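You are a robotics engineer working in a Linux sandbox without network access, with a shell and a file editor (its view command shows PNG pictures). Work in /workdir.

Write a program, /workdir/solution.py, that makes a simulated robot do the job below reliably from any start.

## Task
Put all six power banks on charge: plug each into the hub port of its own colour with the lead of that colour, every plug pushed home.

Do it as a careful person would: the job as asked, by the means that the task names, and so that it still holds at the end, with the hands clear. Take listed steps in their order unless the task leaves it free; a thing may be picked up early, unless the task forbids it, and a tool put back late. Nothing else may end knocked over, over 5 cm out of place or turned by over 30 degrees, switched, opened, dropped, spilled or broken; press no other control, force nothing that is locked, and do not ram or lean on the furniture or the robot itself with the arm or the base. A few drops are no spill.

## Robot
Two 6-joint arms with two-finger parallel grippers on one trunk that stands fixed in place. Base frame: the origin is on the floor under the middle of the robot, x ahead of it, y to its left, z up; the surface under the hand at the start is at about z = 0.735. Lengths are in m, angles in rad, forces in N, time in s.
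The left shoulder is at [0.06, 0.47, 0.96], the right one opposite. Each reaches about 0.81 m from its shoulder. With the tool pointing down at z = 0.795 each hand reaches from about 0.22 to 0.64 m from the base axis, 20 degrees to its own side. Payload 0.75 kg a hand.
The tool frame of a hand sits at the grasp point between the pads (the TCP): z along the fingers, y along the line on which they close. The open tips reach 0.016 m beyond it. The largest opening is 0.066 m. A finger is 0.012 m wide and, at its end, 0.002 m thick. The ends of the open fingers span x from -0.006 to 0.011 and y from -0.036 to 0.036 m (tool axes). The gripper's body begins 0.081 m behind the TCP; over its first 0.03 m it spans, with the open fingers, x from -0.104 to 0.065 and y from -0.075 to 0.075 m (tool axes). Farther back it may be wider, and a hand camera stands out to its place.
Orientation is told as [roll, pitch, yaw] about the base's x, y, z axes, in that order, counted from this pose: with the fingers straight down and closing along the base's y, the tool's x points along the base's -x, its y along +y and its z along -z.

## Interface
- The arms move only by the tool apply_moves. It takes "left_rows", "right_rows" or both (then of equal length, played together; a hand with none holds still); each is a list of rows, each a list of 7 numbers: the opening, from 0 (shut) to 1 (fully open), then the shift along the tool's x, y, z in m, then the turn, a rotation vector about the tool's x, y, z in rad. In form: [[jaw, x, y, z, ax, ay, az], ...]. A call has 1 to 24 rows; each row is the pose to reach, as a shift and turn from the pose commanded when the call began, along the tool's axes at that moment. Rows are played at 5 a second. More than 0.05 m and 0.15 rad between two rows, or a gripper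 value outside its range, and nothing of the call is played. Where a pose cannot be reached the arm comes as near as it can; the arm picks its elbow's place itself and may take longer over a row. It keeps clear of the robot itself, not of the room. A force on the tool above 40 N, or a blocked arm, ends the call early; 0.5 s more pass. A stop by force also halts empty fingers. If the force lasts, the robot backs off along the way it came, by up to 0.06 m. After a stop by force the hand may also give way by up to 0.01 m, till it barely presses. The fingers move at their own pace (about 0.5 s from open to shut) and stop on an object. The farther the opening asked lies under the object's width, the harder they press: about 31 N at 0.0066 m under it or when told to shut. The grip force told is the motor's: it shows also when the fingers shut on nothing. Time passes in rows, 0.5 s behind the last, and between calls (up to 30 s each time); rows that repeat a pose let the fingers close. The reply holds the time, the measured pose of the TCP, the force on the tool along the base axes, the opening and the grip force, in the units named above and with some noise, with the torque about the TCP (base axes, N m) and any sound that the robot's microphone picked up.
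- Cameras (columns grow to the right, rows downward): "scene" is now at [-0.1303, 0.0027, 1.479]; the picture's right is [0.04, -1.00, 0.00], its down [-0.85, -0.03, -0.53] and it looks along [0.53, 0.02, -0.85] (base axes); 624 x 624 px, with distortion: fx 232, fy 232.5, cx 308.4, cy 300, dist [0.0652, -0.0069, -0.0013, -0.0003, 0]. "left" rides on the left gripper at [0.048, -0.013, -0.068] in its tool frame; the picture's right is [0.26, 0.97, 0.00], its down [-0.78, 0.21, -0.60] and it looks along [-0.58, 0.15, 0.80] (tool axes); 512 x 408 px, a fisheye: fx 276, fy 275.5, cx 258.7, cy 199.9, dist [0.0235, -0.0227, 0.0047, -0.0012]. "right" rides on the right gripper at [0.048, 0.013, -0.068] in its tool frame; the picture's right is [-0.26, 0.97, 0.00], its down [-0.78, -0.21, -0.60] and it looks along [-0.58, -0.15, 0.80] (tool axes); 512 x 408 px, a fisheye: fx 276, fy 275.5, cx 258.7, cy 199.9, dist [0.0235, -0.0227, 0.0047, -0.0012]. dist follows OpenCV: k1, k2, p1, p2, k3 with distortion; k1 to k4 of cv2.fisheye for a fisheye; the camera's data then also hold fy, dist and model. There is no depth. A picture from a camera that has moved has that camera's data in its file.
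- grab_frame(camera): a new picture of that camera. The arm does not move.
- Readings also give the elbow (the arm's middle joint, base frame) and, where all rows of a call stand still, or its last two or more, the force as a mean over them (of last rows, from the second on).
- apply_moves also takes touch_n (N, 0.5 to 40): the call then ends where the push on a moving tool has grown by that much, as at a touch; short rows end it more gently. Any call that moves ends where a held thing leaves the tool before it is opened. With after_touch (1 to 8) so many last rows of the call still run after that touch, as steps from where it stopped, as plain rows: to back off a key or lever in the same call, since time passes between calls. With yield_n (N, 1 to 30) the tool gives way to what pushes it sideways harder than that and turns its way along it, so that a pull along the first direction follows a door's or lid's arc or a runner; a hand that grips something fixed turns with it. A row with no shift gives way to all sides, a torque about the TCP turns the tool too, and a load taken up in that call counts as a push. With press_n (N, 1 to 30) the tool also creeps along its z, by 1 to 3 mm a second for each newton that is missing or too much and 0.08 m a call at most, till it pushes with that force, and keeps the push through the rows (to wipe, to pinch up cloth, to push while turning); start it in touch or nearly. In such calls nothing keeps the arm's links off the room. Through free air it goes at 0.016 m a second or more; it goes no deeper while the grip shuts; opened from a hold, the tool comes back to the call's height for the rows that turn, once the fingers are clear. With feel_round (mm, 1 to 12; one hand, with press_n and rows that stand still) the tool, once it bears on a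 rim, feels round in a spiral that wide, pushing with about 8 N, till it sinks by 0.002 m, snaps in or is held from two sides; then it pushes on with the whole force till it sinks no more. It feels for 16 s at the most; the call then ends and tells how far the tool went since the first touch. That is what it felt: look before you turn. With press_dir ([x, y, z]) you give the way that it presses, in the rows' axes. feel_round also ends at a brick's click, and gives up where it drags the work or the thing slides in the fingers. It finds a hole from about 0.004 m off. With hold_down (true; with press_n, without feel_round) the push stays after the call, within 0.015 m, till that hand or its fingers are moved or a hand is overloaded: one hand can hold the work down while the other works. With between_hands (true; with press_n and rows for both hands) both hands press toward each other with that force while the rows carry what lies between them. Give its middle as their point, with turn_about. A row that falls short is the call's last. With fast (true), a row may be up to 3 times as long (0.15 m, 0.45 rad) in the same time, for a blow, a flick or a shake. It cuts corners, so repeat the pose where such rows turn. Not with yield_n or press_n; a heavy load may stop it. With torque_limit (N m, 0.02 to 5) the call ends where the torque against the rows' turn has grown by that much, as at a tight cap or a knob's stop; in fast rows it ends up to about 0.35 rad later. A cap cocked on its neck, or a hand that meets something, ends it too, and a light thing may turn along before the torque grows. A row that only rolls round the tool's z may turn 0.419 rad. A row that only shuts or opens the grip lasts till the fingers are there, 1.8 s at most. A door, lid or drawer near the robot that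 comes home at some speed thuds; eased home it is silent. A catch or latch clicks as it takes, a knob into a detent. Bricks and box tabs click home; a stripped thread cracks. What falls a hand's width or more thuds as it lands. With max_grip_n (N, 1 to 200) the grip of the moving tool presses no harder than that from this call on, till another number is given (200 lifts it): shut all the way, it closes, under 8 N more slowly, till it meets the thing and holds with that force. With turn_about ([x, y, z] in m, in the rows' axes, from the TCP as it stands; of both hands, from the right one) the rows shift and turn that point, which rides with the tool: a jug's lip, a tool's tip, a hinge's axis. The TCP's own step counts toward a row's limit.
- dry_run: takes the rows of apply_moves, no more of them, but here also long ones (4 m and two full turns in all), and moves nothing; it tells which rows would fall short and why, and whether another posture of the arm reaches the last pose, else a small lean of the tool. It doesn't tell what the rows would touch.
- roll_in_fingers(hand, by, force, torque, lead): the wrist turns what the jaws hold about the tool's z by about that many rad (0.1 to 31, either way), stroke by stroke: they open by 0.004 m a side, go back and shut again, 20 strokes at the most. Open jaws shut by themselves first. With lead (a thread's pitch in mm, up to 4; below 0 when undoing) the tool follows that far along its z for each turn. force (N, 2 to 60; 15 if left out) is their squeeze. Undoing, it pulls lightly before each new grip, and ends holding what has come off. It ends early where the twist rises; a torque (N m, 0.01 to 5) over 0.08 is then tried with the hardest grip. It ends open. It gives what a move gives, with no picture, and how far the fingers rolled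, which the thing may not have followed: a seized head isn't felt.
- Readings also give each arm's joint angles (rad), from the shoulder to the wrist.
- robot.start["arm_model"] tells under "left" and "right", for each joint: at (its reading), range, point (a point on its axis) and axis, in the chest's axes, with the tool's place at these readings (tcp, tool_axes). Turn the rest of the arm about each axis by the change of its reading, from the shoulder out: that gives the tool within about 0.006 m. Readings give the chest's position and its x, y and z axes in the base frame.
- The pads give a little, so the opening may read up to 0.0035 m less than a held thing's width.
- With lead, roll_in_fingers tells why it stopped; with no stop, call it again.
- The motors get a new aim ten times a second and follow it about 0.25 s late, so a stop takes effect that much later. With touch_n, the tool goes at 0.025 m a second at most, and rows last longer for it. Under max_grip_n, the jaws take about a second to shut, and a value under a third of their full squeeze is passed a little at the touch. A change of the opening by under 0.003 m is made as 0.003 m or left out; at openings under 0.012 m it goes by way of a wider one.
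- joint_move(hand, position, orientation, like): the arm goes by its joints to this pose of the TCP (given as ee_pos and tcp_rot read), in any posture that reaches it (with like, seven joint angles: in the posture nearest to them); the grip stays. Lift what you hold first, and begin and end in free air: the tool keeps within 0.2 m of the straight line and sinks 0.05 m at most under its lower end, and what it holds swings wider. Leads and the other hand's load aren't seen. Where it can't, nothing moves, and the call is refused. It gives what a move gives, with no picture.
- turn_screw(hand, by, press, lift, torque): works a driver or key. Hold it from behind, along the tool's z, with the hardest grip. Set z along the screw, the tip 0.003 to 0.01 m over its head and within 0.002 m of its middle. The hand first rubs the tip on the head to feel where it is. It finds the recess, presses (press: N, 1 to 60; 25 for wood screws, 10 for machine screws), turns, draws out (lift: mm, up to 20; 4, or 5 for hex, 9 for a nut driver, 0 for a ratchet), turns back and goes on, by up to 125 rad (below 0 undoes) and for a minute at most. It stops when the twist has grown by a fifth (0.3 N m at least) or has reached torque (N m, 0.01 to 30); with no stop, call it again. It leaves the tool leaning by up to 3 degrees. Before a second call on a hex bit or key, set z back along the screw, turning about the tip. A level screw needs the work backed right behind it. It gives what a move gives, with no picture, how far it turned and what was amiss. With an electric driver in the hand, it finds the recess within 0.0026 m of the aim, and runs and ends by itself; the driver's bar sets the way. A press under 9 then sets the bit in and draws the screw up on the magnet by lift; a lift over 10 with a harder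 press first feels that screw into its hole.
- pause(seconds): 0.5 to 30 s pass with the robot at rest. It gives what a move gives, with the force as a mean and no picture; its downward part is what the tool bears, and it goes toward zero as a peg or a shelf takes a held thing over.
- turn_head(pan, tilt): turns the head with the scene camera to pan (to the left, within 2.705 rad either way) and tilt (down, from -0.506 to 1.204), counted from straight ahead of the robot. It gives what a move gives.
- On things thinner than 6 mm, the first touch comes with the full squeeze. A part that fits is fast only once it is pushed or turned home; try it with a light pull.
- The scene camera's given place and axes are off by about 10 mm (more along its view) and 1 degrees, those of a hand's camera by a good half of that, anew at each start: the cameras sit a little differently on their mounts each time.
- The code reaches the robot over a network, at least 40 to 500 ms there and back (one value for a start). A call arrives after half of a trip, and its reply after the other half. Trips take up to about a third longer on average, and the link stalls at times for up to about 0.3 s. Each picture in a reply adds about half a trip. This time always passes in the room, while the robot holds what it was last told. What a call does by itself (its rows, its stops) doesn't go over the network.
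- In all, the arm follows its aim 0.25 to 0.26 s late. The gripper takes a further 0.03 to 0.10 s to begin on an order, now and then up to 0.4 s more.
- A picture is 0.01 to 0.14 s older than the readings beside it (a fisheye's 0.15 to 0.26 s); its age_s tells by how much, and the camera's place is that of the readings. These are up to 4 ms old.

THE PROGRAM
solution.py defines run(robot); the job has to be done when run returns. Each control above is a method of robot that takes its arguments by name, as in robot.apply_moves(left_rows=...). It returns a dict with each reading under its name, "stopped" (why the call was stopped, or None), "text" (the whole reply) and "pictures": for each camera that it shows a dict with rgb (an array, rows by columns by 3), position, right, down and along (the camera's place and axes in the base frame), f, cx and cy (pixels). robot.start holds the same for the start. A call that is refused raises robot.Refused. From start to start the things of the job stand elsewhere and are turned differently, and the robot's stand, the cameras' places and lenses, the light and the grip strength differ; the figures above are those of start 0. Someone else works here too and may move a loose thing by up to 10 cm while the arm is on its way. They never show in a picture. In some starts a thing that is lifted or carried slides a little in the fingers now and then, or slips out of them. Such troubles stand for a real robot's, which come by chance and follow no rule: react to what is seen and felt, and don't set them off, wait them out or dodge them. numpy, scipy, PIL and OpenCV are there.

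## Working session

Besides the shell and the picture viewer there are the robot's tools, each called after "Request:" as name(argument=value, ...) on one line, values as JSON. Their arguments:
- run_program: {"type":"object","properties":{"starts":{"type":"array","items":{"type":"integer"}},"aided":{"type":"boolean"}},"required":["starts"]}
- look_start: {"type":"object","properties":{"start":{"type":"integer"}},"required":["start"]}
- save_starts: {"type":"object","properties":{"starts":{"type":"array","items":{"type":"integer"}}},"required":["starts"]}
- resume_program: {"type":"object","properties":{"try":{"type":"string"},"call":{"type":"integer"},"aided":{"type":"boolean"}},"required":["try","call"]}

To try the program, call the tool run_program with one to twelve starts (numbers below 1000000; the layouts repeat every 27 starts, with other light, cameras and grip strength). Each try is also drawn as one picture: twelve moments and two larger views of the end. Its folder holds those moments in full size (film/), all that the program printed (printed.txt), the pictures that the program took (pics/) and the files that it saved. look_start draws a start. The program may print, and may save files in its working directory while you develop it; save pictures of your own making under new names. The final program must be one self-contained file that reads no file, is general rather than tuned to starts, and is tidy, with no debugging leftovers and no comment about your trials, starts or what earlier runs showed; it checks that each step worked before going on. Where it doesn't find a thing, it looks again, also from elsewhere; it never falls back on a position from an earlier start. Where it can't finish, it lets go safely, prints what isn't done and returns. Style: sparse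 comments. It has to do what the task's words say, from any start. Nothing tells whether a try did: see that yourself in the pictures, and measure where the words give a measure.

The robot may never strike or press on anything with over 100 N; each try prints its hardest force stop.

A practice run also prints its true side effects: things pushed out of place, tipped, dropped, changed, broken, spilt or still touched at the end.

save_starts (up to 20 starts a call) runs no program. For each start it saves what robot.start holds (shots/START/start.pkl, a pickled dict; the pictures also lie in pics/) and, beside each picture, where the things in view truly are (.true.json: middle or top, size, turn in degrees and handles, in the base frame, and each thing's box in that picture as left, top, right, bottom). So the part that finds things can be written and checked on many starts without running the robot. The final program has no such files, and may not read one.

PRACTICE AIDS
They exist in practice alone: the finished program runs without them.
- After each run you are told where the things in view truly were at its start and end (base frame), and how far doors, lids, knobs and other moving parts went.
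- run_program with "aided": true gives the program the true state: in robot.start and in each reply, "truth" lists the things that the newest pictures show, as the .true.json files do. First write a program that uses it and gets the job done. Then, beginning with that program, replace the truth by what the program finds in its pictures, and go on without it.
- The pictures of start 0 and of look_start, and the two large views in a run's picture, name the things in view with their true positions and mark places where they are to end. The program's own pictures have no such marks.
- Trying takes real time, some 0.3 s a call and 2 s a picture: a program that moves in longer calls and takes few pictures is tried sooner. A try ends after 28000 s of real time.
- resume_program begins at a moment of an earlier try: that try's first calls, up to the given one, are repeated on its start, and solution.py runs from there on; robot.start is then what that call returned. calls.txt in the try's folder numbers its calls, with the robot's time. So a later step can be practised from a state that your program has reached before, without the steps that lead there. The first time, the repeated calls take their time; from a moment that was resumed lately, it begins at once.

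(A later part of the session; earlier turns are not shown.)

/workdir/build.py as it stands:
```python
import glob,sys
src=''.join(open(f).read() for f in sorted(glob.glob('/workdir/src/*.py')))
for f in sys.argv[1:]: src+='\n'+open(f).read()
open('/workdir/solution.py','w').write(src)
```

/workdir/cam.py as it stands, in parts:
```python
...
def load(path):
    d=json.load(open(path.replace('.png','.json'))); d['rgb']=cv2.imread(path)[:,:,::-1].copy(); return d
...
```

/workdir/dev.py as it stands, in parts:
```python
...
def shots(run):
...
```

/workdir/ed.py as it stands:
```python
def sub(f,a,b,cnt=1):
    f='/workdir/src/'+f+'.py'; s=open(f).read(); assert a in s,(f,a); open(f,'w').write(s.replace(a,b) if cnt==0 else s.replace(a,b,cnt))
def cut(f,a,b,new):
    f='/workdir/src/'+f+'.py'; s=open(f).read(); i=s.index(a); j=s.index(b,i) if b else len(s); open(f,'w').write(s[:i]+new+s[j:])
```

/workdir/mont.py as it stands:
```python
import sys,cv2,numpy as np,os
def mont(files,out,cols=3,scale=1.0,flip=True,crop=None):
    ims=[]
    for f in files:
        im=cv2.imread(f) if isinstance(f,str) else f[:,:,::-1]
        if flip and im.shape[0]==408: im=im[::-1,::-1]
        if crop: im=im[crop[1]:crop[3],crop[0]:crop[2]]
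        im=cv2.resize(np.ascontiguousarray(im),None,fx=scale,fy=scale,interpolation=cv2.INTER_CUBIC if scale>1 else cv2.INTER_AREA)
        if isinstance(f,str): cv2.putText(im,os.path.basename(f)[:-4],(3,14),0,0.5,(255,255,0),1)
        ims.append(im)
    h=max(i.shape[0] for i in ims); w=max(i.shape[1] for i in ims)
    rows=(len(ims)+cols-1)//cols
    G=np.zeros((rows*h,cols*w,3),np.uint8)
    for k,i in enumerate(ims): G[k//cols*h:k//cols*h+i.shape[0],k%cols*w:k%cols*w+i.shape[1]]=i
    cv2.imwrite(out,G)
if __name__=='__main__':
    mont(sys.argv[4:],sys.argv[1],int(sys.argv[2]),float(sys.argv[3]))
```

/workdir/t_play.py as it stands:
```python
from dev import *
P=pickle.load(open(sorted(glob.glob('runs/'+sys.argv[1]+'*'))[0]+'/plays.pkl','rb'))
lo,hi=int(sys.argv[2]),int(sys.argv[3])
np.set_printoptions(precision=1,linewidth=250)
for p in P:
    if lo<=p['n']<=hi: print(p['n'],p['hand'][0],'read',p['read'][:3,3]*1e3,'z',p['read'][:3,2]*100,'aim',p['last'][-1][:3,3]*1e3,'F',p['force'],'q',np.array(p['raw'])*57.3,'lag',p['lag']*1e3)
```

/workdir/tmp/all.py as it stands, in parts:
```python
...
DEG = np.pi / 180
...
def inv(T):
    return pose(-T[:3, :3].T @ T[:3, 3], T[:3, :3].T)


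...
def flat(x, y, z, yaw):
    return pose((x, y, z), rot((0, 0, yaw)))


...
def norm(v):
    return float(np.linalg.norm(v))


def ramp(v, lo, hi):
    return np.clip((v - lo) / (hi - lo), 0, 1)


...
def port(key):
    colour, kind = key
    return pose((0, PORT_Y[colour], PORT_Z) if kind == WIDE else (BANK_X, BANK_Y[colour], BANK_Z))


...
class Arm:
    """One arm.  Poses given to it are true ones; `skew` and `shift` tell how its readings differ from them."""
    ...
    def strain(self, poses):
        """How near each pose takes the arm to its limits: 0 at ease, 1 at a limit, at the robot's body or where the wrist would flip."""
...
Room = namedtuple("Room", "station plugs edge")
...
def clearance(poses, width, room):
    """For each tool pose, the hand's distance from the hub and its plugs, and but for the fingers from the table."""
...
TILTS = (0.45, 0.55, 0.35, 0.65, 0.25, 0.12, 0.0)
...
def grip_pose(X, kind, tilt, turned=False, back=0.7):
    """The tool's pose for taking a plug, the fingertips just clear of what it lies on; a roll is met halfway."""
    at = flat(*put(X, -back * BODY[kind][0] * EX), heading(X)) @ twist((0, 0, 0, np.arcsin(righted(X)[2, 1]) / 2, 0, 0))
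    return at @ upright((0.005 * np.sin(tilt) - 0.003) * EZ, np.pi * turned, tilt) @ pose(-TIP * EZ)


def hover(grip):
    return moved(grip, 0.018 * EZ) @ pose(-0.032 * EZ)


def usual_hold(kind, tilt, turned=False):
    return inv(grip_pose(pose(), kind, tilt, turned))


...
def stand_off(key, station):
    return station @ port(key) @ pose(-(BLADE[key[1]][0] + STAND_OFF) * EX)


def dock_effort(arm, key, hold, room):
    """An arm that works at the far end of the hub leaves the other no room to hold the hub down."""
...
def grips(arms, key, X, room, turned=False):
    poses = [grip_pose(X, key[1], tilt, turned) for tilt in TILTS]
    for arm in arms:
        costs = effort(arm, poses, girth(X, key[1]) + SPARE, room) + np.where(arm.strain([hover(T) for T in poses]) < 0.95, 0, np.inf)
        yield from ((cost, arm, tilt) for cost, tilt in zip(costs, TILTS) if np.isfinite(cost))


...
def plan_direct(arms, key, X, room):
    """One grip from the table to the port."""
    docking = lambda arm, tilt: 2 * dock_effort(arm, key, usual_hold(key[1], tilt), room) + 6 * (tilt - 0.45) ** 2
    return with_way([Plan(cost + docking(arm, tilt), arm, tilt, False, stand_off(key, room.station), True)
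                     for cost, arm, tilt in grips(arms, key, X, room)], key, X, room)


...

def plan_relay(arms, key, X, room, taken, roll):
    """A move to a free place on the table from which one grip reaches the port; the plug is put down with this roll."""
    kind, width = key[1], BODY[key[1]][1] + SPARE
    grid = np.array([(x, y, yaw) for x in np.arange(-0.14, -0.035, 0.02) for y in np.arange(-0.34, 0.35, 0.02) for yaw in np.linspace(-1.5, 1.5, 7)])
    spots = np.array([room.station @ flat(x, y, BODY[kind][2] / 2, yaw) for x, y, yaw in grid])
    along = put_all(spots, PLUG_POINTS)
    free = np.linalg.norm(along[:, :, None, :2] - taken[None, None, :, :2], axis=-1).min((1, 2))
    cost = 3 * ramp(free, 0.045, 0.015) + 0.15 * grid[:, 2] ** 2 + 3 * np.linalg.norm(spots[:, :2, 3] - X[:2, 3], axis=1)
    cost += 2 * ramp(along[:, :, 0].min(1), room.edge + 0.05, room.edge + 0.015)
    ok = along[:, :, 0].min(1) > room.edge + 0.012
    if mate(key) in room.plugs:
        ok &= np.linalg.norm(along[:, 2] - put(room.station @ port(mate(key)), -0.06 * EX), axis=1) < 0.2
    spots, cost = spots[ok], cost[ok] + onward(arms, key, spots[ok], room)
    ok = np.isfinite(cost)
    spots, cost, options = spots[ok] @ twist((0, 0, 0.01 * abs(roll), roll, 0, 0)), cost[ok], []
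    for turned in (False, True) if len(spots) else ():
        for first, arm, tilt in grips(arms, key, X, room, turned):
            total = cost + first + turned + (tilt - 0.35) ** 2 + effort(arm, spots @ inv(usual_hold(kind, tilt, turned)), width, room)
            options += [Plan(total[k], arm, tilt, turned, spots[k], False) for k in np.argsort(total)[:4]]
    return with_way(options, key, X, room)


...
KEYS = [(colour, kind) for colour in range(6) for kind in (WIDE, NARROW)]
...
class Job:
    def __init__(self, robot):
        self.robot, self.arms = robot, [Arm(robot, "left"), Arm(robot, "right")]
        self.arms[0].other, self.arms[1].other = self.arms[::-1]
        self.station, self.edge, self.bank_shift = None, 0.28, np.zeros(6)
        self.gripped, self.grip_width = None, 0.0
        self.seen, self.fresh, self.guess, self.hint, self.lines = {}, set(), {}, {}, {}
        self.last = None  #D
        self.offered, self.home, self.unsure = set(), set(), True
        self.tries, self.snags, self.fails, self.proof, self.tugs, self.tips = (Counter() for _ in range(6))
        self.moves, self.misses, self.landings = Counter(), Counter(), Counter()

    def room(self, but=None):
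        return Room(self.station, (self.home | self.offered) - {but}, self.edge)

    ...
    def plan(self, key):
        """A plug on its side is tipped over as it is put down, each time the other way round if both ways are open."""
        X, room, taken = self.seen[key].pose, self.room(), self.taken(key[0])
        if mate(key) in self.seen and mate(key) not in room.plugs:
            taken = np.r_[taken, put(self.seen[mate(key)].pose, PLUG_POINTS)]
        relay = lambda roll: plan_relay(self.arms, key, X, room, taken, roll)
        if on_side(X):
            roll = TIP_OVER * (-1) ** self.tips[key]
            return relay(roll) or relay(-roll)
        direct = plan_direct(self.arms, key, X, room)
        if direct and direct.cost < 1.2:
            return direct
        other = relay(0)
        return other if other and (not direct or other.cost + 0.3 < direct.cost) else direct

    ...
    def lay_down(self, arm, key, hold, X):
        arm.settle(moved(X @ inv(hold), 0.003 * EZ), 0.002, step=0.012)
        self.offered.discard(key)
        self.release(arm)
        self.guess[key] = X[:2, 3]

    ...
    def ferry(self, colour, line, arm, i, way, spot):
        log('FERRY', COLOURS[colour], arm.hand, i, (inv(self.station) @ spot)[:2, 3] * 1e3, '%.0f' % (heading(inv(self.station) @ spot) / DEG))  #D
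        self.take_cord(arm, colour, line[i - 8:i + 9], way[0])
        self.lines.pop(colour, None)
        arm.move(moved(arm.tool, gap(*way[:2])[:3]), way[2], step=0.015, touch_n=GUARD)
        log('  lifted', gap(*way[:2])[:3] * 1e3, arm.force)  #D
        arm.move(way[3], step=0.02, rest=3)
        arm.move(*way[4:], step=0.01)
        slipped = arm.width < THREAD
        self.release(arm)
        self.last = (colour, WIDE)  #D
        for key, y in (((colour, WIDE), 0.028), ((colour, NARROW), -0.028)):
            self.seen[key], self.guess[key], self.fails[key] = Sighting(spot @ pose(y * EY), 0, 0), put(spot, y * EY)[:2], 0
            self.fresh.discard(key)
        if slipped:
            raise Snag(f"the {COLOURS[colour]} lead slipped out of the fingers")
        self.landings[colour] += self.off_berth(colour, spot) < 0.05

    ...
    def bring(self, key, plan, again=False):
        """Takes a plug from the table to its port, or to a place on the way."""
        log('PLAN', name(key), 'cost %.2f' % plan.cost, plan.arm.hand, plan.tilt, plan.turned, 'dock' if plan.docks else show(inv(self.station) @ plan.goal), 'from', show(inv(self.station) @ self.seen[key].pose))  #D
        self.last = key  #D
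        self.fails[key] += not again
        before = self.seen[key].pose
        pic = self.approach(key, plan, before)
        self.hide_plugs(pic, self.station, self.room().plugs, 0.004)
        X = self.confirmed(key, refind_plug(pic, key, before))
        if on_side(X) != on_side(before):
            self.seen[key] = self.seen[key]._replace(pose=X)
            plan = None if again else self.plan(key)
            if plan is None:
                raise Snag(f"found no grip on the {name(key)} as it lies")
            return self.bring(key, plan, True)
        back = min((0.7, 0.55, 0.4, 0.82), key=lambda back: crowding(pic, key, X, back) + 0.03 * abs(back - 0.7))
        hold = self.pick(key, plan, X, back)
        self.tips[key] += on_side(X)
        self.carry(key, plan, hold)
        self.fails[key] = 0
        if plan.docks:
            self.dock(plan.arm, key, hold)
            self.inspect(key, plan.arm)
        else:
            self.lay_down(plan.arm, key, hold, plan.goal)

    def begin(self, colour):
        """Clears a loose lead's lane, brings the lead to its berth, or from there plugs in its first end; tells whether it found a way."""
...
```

View /workdir/tmp/a.png

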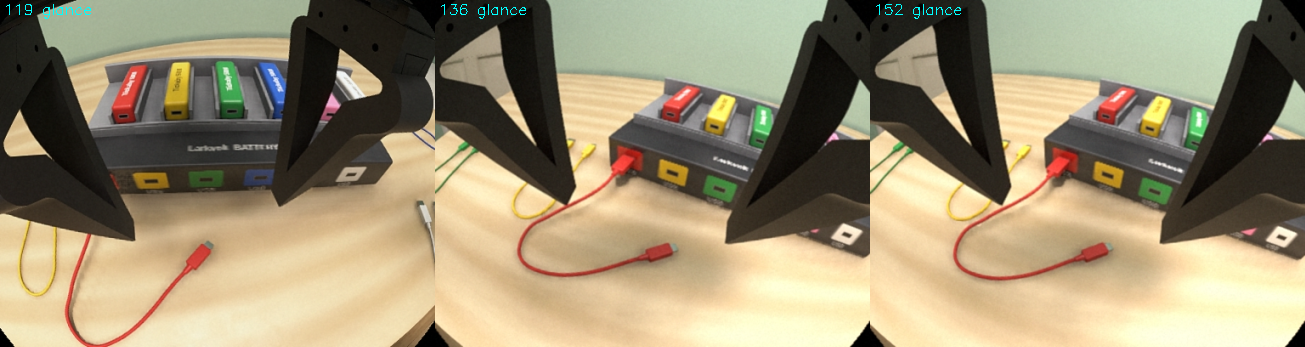

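```bash
cd /workdir; cat > t_pl.py <<'EOF'
from dev import *
S=shots('044_start97'); d=S[152]; st=d['S']
class R: pass
r=R(); r.start=pickle.load(open('shots/16/start.pkl','rb')); arms=[Arm(r,'left'),Arm(r,'right')]
key=(0,1); room=Room(st,{(0,0)},0.254)
X=st@flat(-0.0756,0.0668,0.004,-38.5*DEG)
np.set_printoptions(precision=2,linewidth=220)
for cost,arm,tilt in grips(arms,key,X,room):
    hold=usual_hold(1,tilt)
    poses=[stand_off(key,st)@inv(hold),st@port(key)@inv(hold)]
    print(arm.hand,tilt,'grip %.2f'%cost,'dock',dock_effort(arm,key,hold,room),arm.strain(poses))
for arm in arms:
  for tilt in TILTS+(0.75,0.85):
    hold=usual_hold(1,tilt); poses=[stand_off(key,st)@inv(hold),st@port(key)@inv(hold)]
    G=grip_pose(X,1,tilt)
    print(arm.hand,tilt,arm.strain(poses),arm.strain([G,hover(G)]),clearance([G],0.024,room))
p=plan_direct(arms,key,X,room); print(p and p[:3])
EOF
python3 t_pl.py
```

```text
left 0.45 grip 0.00 dock inf [0.66 0.98]
left 0.55 grip 0.21 dock 0.553578622176247 [0.43 0.74]
left 0.35 grip 0.00 dock inf [0.91 1.68]
left 0.25 grip 0.09 dock inf [1.6  1.62]
left 0.12 grip 0.53 dock inf [1.57 1.85]
right 0.45 grip 0.60 dock inf [1.29 1.78]
right 0.35 grip 0.44 dock inf [1.68 1.69]
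right 0.25 grip 0.32 dock inf [1.61 1.63]
right 0.12 grip 0.20 dock inf [1.59 1.8 ]
right 0.0 grip 0.12 dock inf [1.8  2.03]
left 0.45 [0.66 0.98] [0. 0.] [0.04]
left 0.55 [0.43 0.74] [0.46 0.34] [0.03]
left 0.35 [0.91 1.68] [0. 0.] [0.04]
left 0.65 [0.22 0.52] [0.93 0.84] [0.02]
left 0.25 [1.6  1.62] [0.3  0.19] [0.05]
left 0.12 [1.57 1.85] [0.73 0.69] [0.04]
left 0.0 [1.85 2.19] [2.41 1.78] [0.03]
left 0.75 [0.03 0.33] [1.18 1.17] [0.01]
left 0.85 [0.   0.15] [1.12 1.07] [0.]
right 0.45 [1.29 1.78] [0.78 0.85] [0.04]
right 0.55 [0.95 1.9 ] [1.22 1.02] [0.03]
right 0.35 [1.68 1.69] [0.66 0.73] [0.04]
right 0.65 [0.83 0.99] [1.96 2.38] [0.02]
right 0.25 [1.61 1.63] [0.56 0.61] [0.05]
right 0.12 [1.59 1.8 ] [0.44 0.48] [0.04]
right 0.0 [1.8  2.03] [0.35 0.38] [0.03]
right 0.75 [0.74 0.88] [3.1  2.57] [0.01]
right 0.85 [0.66 0.8 ] [3.28 2.79] [0.]
(np.float64(1.3781873829869937), <dev.Arm object at 0x7f5468d9c830>, 0.55)
```

```bash
cd /workdir; cat > e7.py <<'EOF'
from ed import *
sub('f_plan','''def plan_relay(arms, key, X, room, taken, roll):
    """A move to a free place on the table from which one grip reaches the port; the plug is put down with this roll."""
''','''def plan_relay(arms, key, X, room, taken, tried, roll):
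    """A move to a free place on the table from which one grip reaches the port; the plug is put down with this roll.

    tried: poses in which the plug was put down before, to no avail.
    """
''')
sub('f_plan','''    ok = along[:, :, 0].min(1) > room.edge + 0.012
''','''    for T in tried:
        cost += ramp(np.linalg.norm((spots - T)[:, :2, 3] / 0.08, axis=1) + np.linalg.norm((spots - T)[:, :2, 0], axis=1), 1, 0)
    ok = along[:, :, 0].min(1) > room.edge + 0.012
''')
sub('g_job','plan_relay(self.arms, key, X, room, taken, roll)','plan_relay(self.arms, key, X, room, taken, self.laid[key], roll)')
sub('g_job','if direct and direct.cost < 1.2:','if direct and direct.cost < 1.2 + 1.5 * len(self.laid[key]):')
sub('g_job','''            self.lay_down(plan.arm, key, hold, plan.goal)
''','''            self.lay_down(plan.arm, key, hold, plan.goal)
            self.laid[key].append(plan.goal)
''')
sub('g_job','''        self.moves, self.misses, self.landings = Counter(), Counter(), Counter()
''','''        self.moves, self.misses, self.landings, self.laid = Counter(), Counter(), Counter(), {key: [] for key in KEYS}
''')
sub('g_job','''            self.fresh.discard(key)
        if slipped:''','''            self.fresh.discard(key)
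            self.laid[key].clear()
        if slipped:''')
EOF
python3 e7.py; python3 t_play.py 044_start99 279 287 | cut -c1-220; grep SHORT runs/044_start99/printed.txt runs/044_start111/printed.txt | cut -c1-330;  sed 's/  */ /g' runs/044_start99/printed.txt | awk '/^\[279\]/{f=1} f{print; n++} n>14{exit}' | cut -c1-220
```

```text
280 l read [489.4 374.2 784.5] z [   2.9    0.5 -100. ] aim [486.7 374.9 780.6] F [0.  0.2 4. ] q [12.9 32.   0.  99.4 -0.8 47.  68.2] lag [-2.2 -6.6 -4.5  7.1  0.9 -8.8]
282 l read [488.6 371.7 773.3] z [   2.5    0.8 -100. ] aim [489.5 370.3 771.3] F [-7.   2.2  4.1] q [13.3 33.6  0.  99.3 -1.1 45.9 69. ] lag [-3.7 -6.6  3.9  3.4  4.1 -1.1]
283 l read [489.5 371.3 773.3] z [   2.7    0.9 -100. ] aim [490.7 372.2 771.4] F [-8.2  2.   2.4] q [13.3 33.6  0.  99.1 -1.1 45.9 69.1] lag [ 1.7 -6.3  3.4  2.5  3.9  1.8]
284 l read [489.6 371.4 760.4] z [   2.3    0.6 -100. ] aim [491.1 373.4 758.4] F [-9.1  1.7  3.7] q [13.2 35.4  0.  99.  -0.8 44.4 68.7] lag [ 2.6 -5.   0.8  8.1  8.3 -7.6]
285 l read [490.  371.8 759.1] z [   2.5    0.6 -100. ] aim [491.1 373.4 756.9] F [-7.7  1.1  3.6] q [13.2 35.6  0.  99.  -0.8 44.2 68.6] lag [ 1.6 -5.4  0.7  7.9  7.6 -8.9]
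286 l read [490.4 371.9 757.1] z [   2.5    0.4 -100. ] aim [491.1 373.4 755.4] F [-7.3  1.1  3.8] q [13.1 35.9  0.  98.9 -0.8 43.9 68.6] lag [ 0.9 -3.6 -0.7  8.8  6.5 -9.8]
287 l read [490.7 372.1 756.1] z [   2.5    0.4 -100. ] aim [491.1 373.4 753.9] F [-7.   2.   3.6] q [13.1 36.   0.  98.9 -0.8 43.8 68.5] lag [  0.3  -4.5  -1.2   8.9   7.7 -10.7]
runs/044_start99/printed.txt:[281]   SHORT ['stops so far: 1, the hardest at 40 N', 'stopped in row 1 (left hand): the force on the tool passed its limit at 40 N (the readings are from after the stop); the commanded pose is now the measured one']
runs/044_start111/printed.txt:   SHORT ['stopped in row 2 (left hand): the held thing left the tool; the commanded pose is now the measured one']
runs/044_start111/printed.txt:   SHORT ['heard: thud', 'stopped in row 9 (left hand): the held thing left the tool; the commanded pose is now the measured one']
runs/044_start111/printed.txt:   SHORT ['stops so far: 1, the hardest at 40 N', 'stopped in row 6 (left hand): the force on the tool passed its limit at 40 N (the readings are from after the stop); the commanded pose is now the measured one']
runs/044_start111/printed.txt:   SHORT ['heard: thud', 'stops so far: 1, the hardest at 40 N', 'stopped in row 6 (left hand): the held thing left the tool; the commanded pose is now the measured one']
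[279] saw wide green plug 0.96 [629.4 322.8] -30
 saw narrow green plug 0.98 [608. 289.8] -30
 line green 53 True
 lies [146.5 317. 4. ] [ 0. 0. -31.6] 0.00 [124.3 284.6 4. ] [ 0. 0. -31.6] 0.00
 ferry cost 1.65 left 0 9 [-65. -48. 0.] [ 0. 0. -17.2] lean 0.00
FERRY green left 26 [-65. -48.] -17
[281] SHORT ['stops so far: 1, the hardest at 40 N', 'stopped in row 1 (left hand): the force on the tool passed its limit at 40 N (the readings are from after the stop); the commanded pose is now the measured one']
the left hand was stopped; trying again
[301] saw wide green plug 0.96 [629.1 323.6] -30
 saw narrow green plug 0.91 [607.9 290.4] -30
 line green 53 True
 lies [146.2 317.9 4. ] [ 0. 0. -31.6] 0.00 [124.2 285.3 4. ] [ 0. 0. -31.6] 0.00
 ferry cost 1.70 left 0 9 [-65. -48. 0.] [ 0. 0. -17.2] lean 0.00
FERRY green left 26 [-65. -48.] -17
[303] tug shift -3,-5 0.88 width 1.6 [-1.6 2.2 -2.9] [-0.4 -0. 8.2]
```

```bash
cd /workdir; python3 build.py xlib.py; python3 lint.py; wc -l src/*.py; python3 t_play.py 044_start99 285 302
```

```text
undefined {}
unused ['SCENE', 'run']
set only []
no attr []
   179 src/a_base.py
   137 src/b_fit.py
    64 src/b_hand.py
    98 src/c_station.py
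   146 src/c_tplug.py
    83 src/c_ucord.py
   220 src/d_arm.py
    51 src/e_room.py
   327 src/f_plan.py
   923 src/g_job.py
     8 src/h_run.py
  2236 total
285 l read [490.  371.8 759.1] z [   2.5    0.6 -100. ] aim [491.1 373.4 756.9] F [-7.7  1.1  3.6] q [13.2 35.6  0.  99.  -0.8 44.2 68.6] lag [ 1.6 -5.4  0.7  7.9  7.6 -8.9]
286 l read [490.4 371.9 757.1] z [   2.5    0.4 -100. ] aim [491.1 373.4 755.4] F [-7.3  1.1  3.8] q [13.1 35.9  0.  98.9 -0.8 43.9 68.6] lag [ 0.9 -3.6 -0.7  8.8  6.5 -9.8]
287 l read [490.7 372.1 756.1] z [   2.5    0.4 -100. ] aim [491.1 373.4 753.9] F [-7.   2.   3.6] q [13.1 36.   0.  98.9 -0.8 43.8 68.5] lag [  0.3  -4.5  -1.2   8.9   7.7 -10.7]
288 l read [491.  372.2 754.6] z [   2.5    0.4 -100. ] aim [491.1 373.4 752.4] F [-7.5  1.4  3.6] q [13.  36.3  0.  98.8 -0.8 43.6 68.5] lag [ -0.1  -3.7  -2.8   9.    8.5 -11.1]
289 l read [492.  372.  753.5] z [   2.8    0.3 -100. ] aim [491.1 373.4 750.9] F [-5.6  0.7  3.9] q [13.  36.5  0.  98.6 -0.8 43.4 68.5] lag [ -0.2  -3.6  -4.9   9.2   7.6 -11.4]
290 l read [491.6 372.  751.9] z [   2.6    0.5 -100. ] aim [491.1 373.4 749.4] F [-8.4  1.5  3.8] q [13.  36.7  0.  98.6 -0.8 43.4 68.5] lag [  0.1  -3.1  -5.5   8.6  10.5 -10.8]
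291 l read [492.  372.  751.4] z [   2.6    0.5 -100. ] aim [491.1 373.4 747.9] F [-6.2  2.1  4.2] q [13.  36.8  0.  98.6 -0.8 43.3 68.5] lag [ -0.1  -5.1  -6.2   8.9  12.2 -11.2]
292 l read [492.4 371.7 750.5] z [   2.6    0.5 -100. ] aim [491.1 373.4 746.4] F [-7.9  1.   6.5] q [13.  36.9  0.  98.5 -0.8 43.1 68.5] lag [  0.3  -5.9  -7.3   9.1  13.3 -11.1]
293 l read [492.3 372.1 750.3] z [   2.5    0.6 -100. ] aim [491.1 373.4 746.4] F [-9.6  2.   8.2] q [13.  37.   0.  98.5 -0.9 43.2 68.9] lag [ 0.1 -5.  -8.2  7.2 15.2 -4.7]
294 l read [492.3 372.1 750.3] z [   2.5    0.6 -100. ] aim [491.1 373.4 744.9] F [-8.2  2.   9.3] q [13.  37.   0.  98.5 -1.  43.2 68.9] lag [ 0.1 -8.5 -7.9  7.  18.5 -4.6]
295 l read [491.2 373.2 750.1] z [   1.9    0.6 -100. ] aim [491.1 373.4 744.9] F [-10.5   2.7  12. ] q [12.9 37.   0.  98.5 -0.7 43.5 68.6] lag [0. 0. 0. 0. 0. 0.]
296 l read [492.8 372.4 790.7] z [  3.3   0.7 -99.9] aim [497.4 372.  798.2] F [ 6.8 -1.3 -5.7] q [13.  31.7  0.  98.5 -1.  48.1 68.8] lag [ 2.7 12.7  7.9 -4.  -2.8  3.8]
297 l read [492.2 372.9 905.5] z [  3.9   0.7 -99.9] aim [495.9 372.9 915. ] F [ 1.8 -1.  -6.4] q [13.1 20.1  0.  92.6 -1.  65.2 68.7] lag [ 2.8 11.6 15.3 -2.4 -8.9  2.1]
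300 l read [511.8 339.8 902.8] z [   1.5    1.5 -100. ] aim [516.3 338.3 908.8] F [-8.6  2.3  0.2] q [16.5 26.1  0.  83.5 -1.1 69.9 14.4] lag [-0.2  4.8 13.  -0.6  3.3 -1.7]
302 l read [489.1 373.9 781.1] z [   2.     0.9 -100. ] aim [491.3 374.5 783.2] F [1.2 0.5 4.2] q [  13.    32.7    0.    98.9   -1.2   47.4 -110.8] lag [1.2 4.2 0.9 3.5 4.6 1.3]
```

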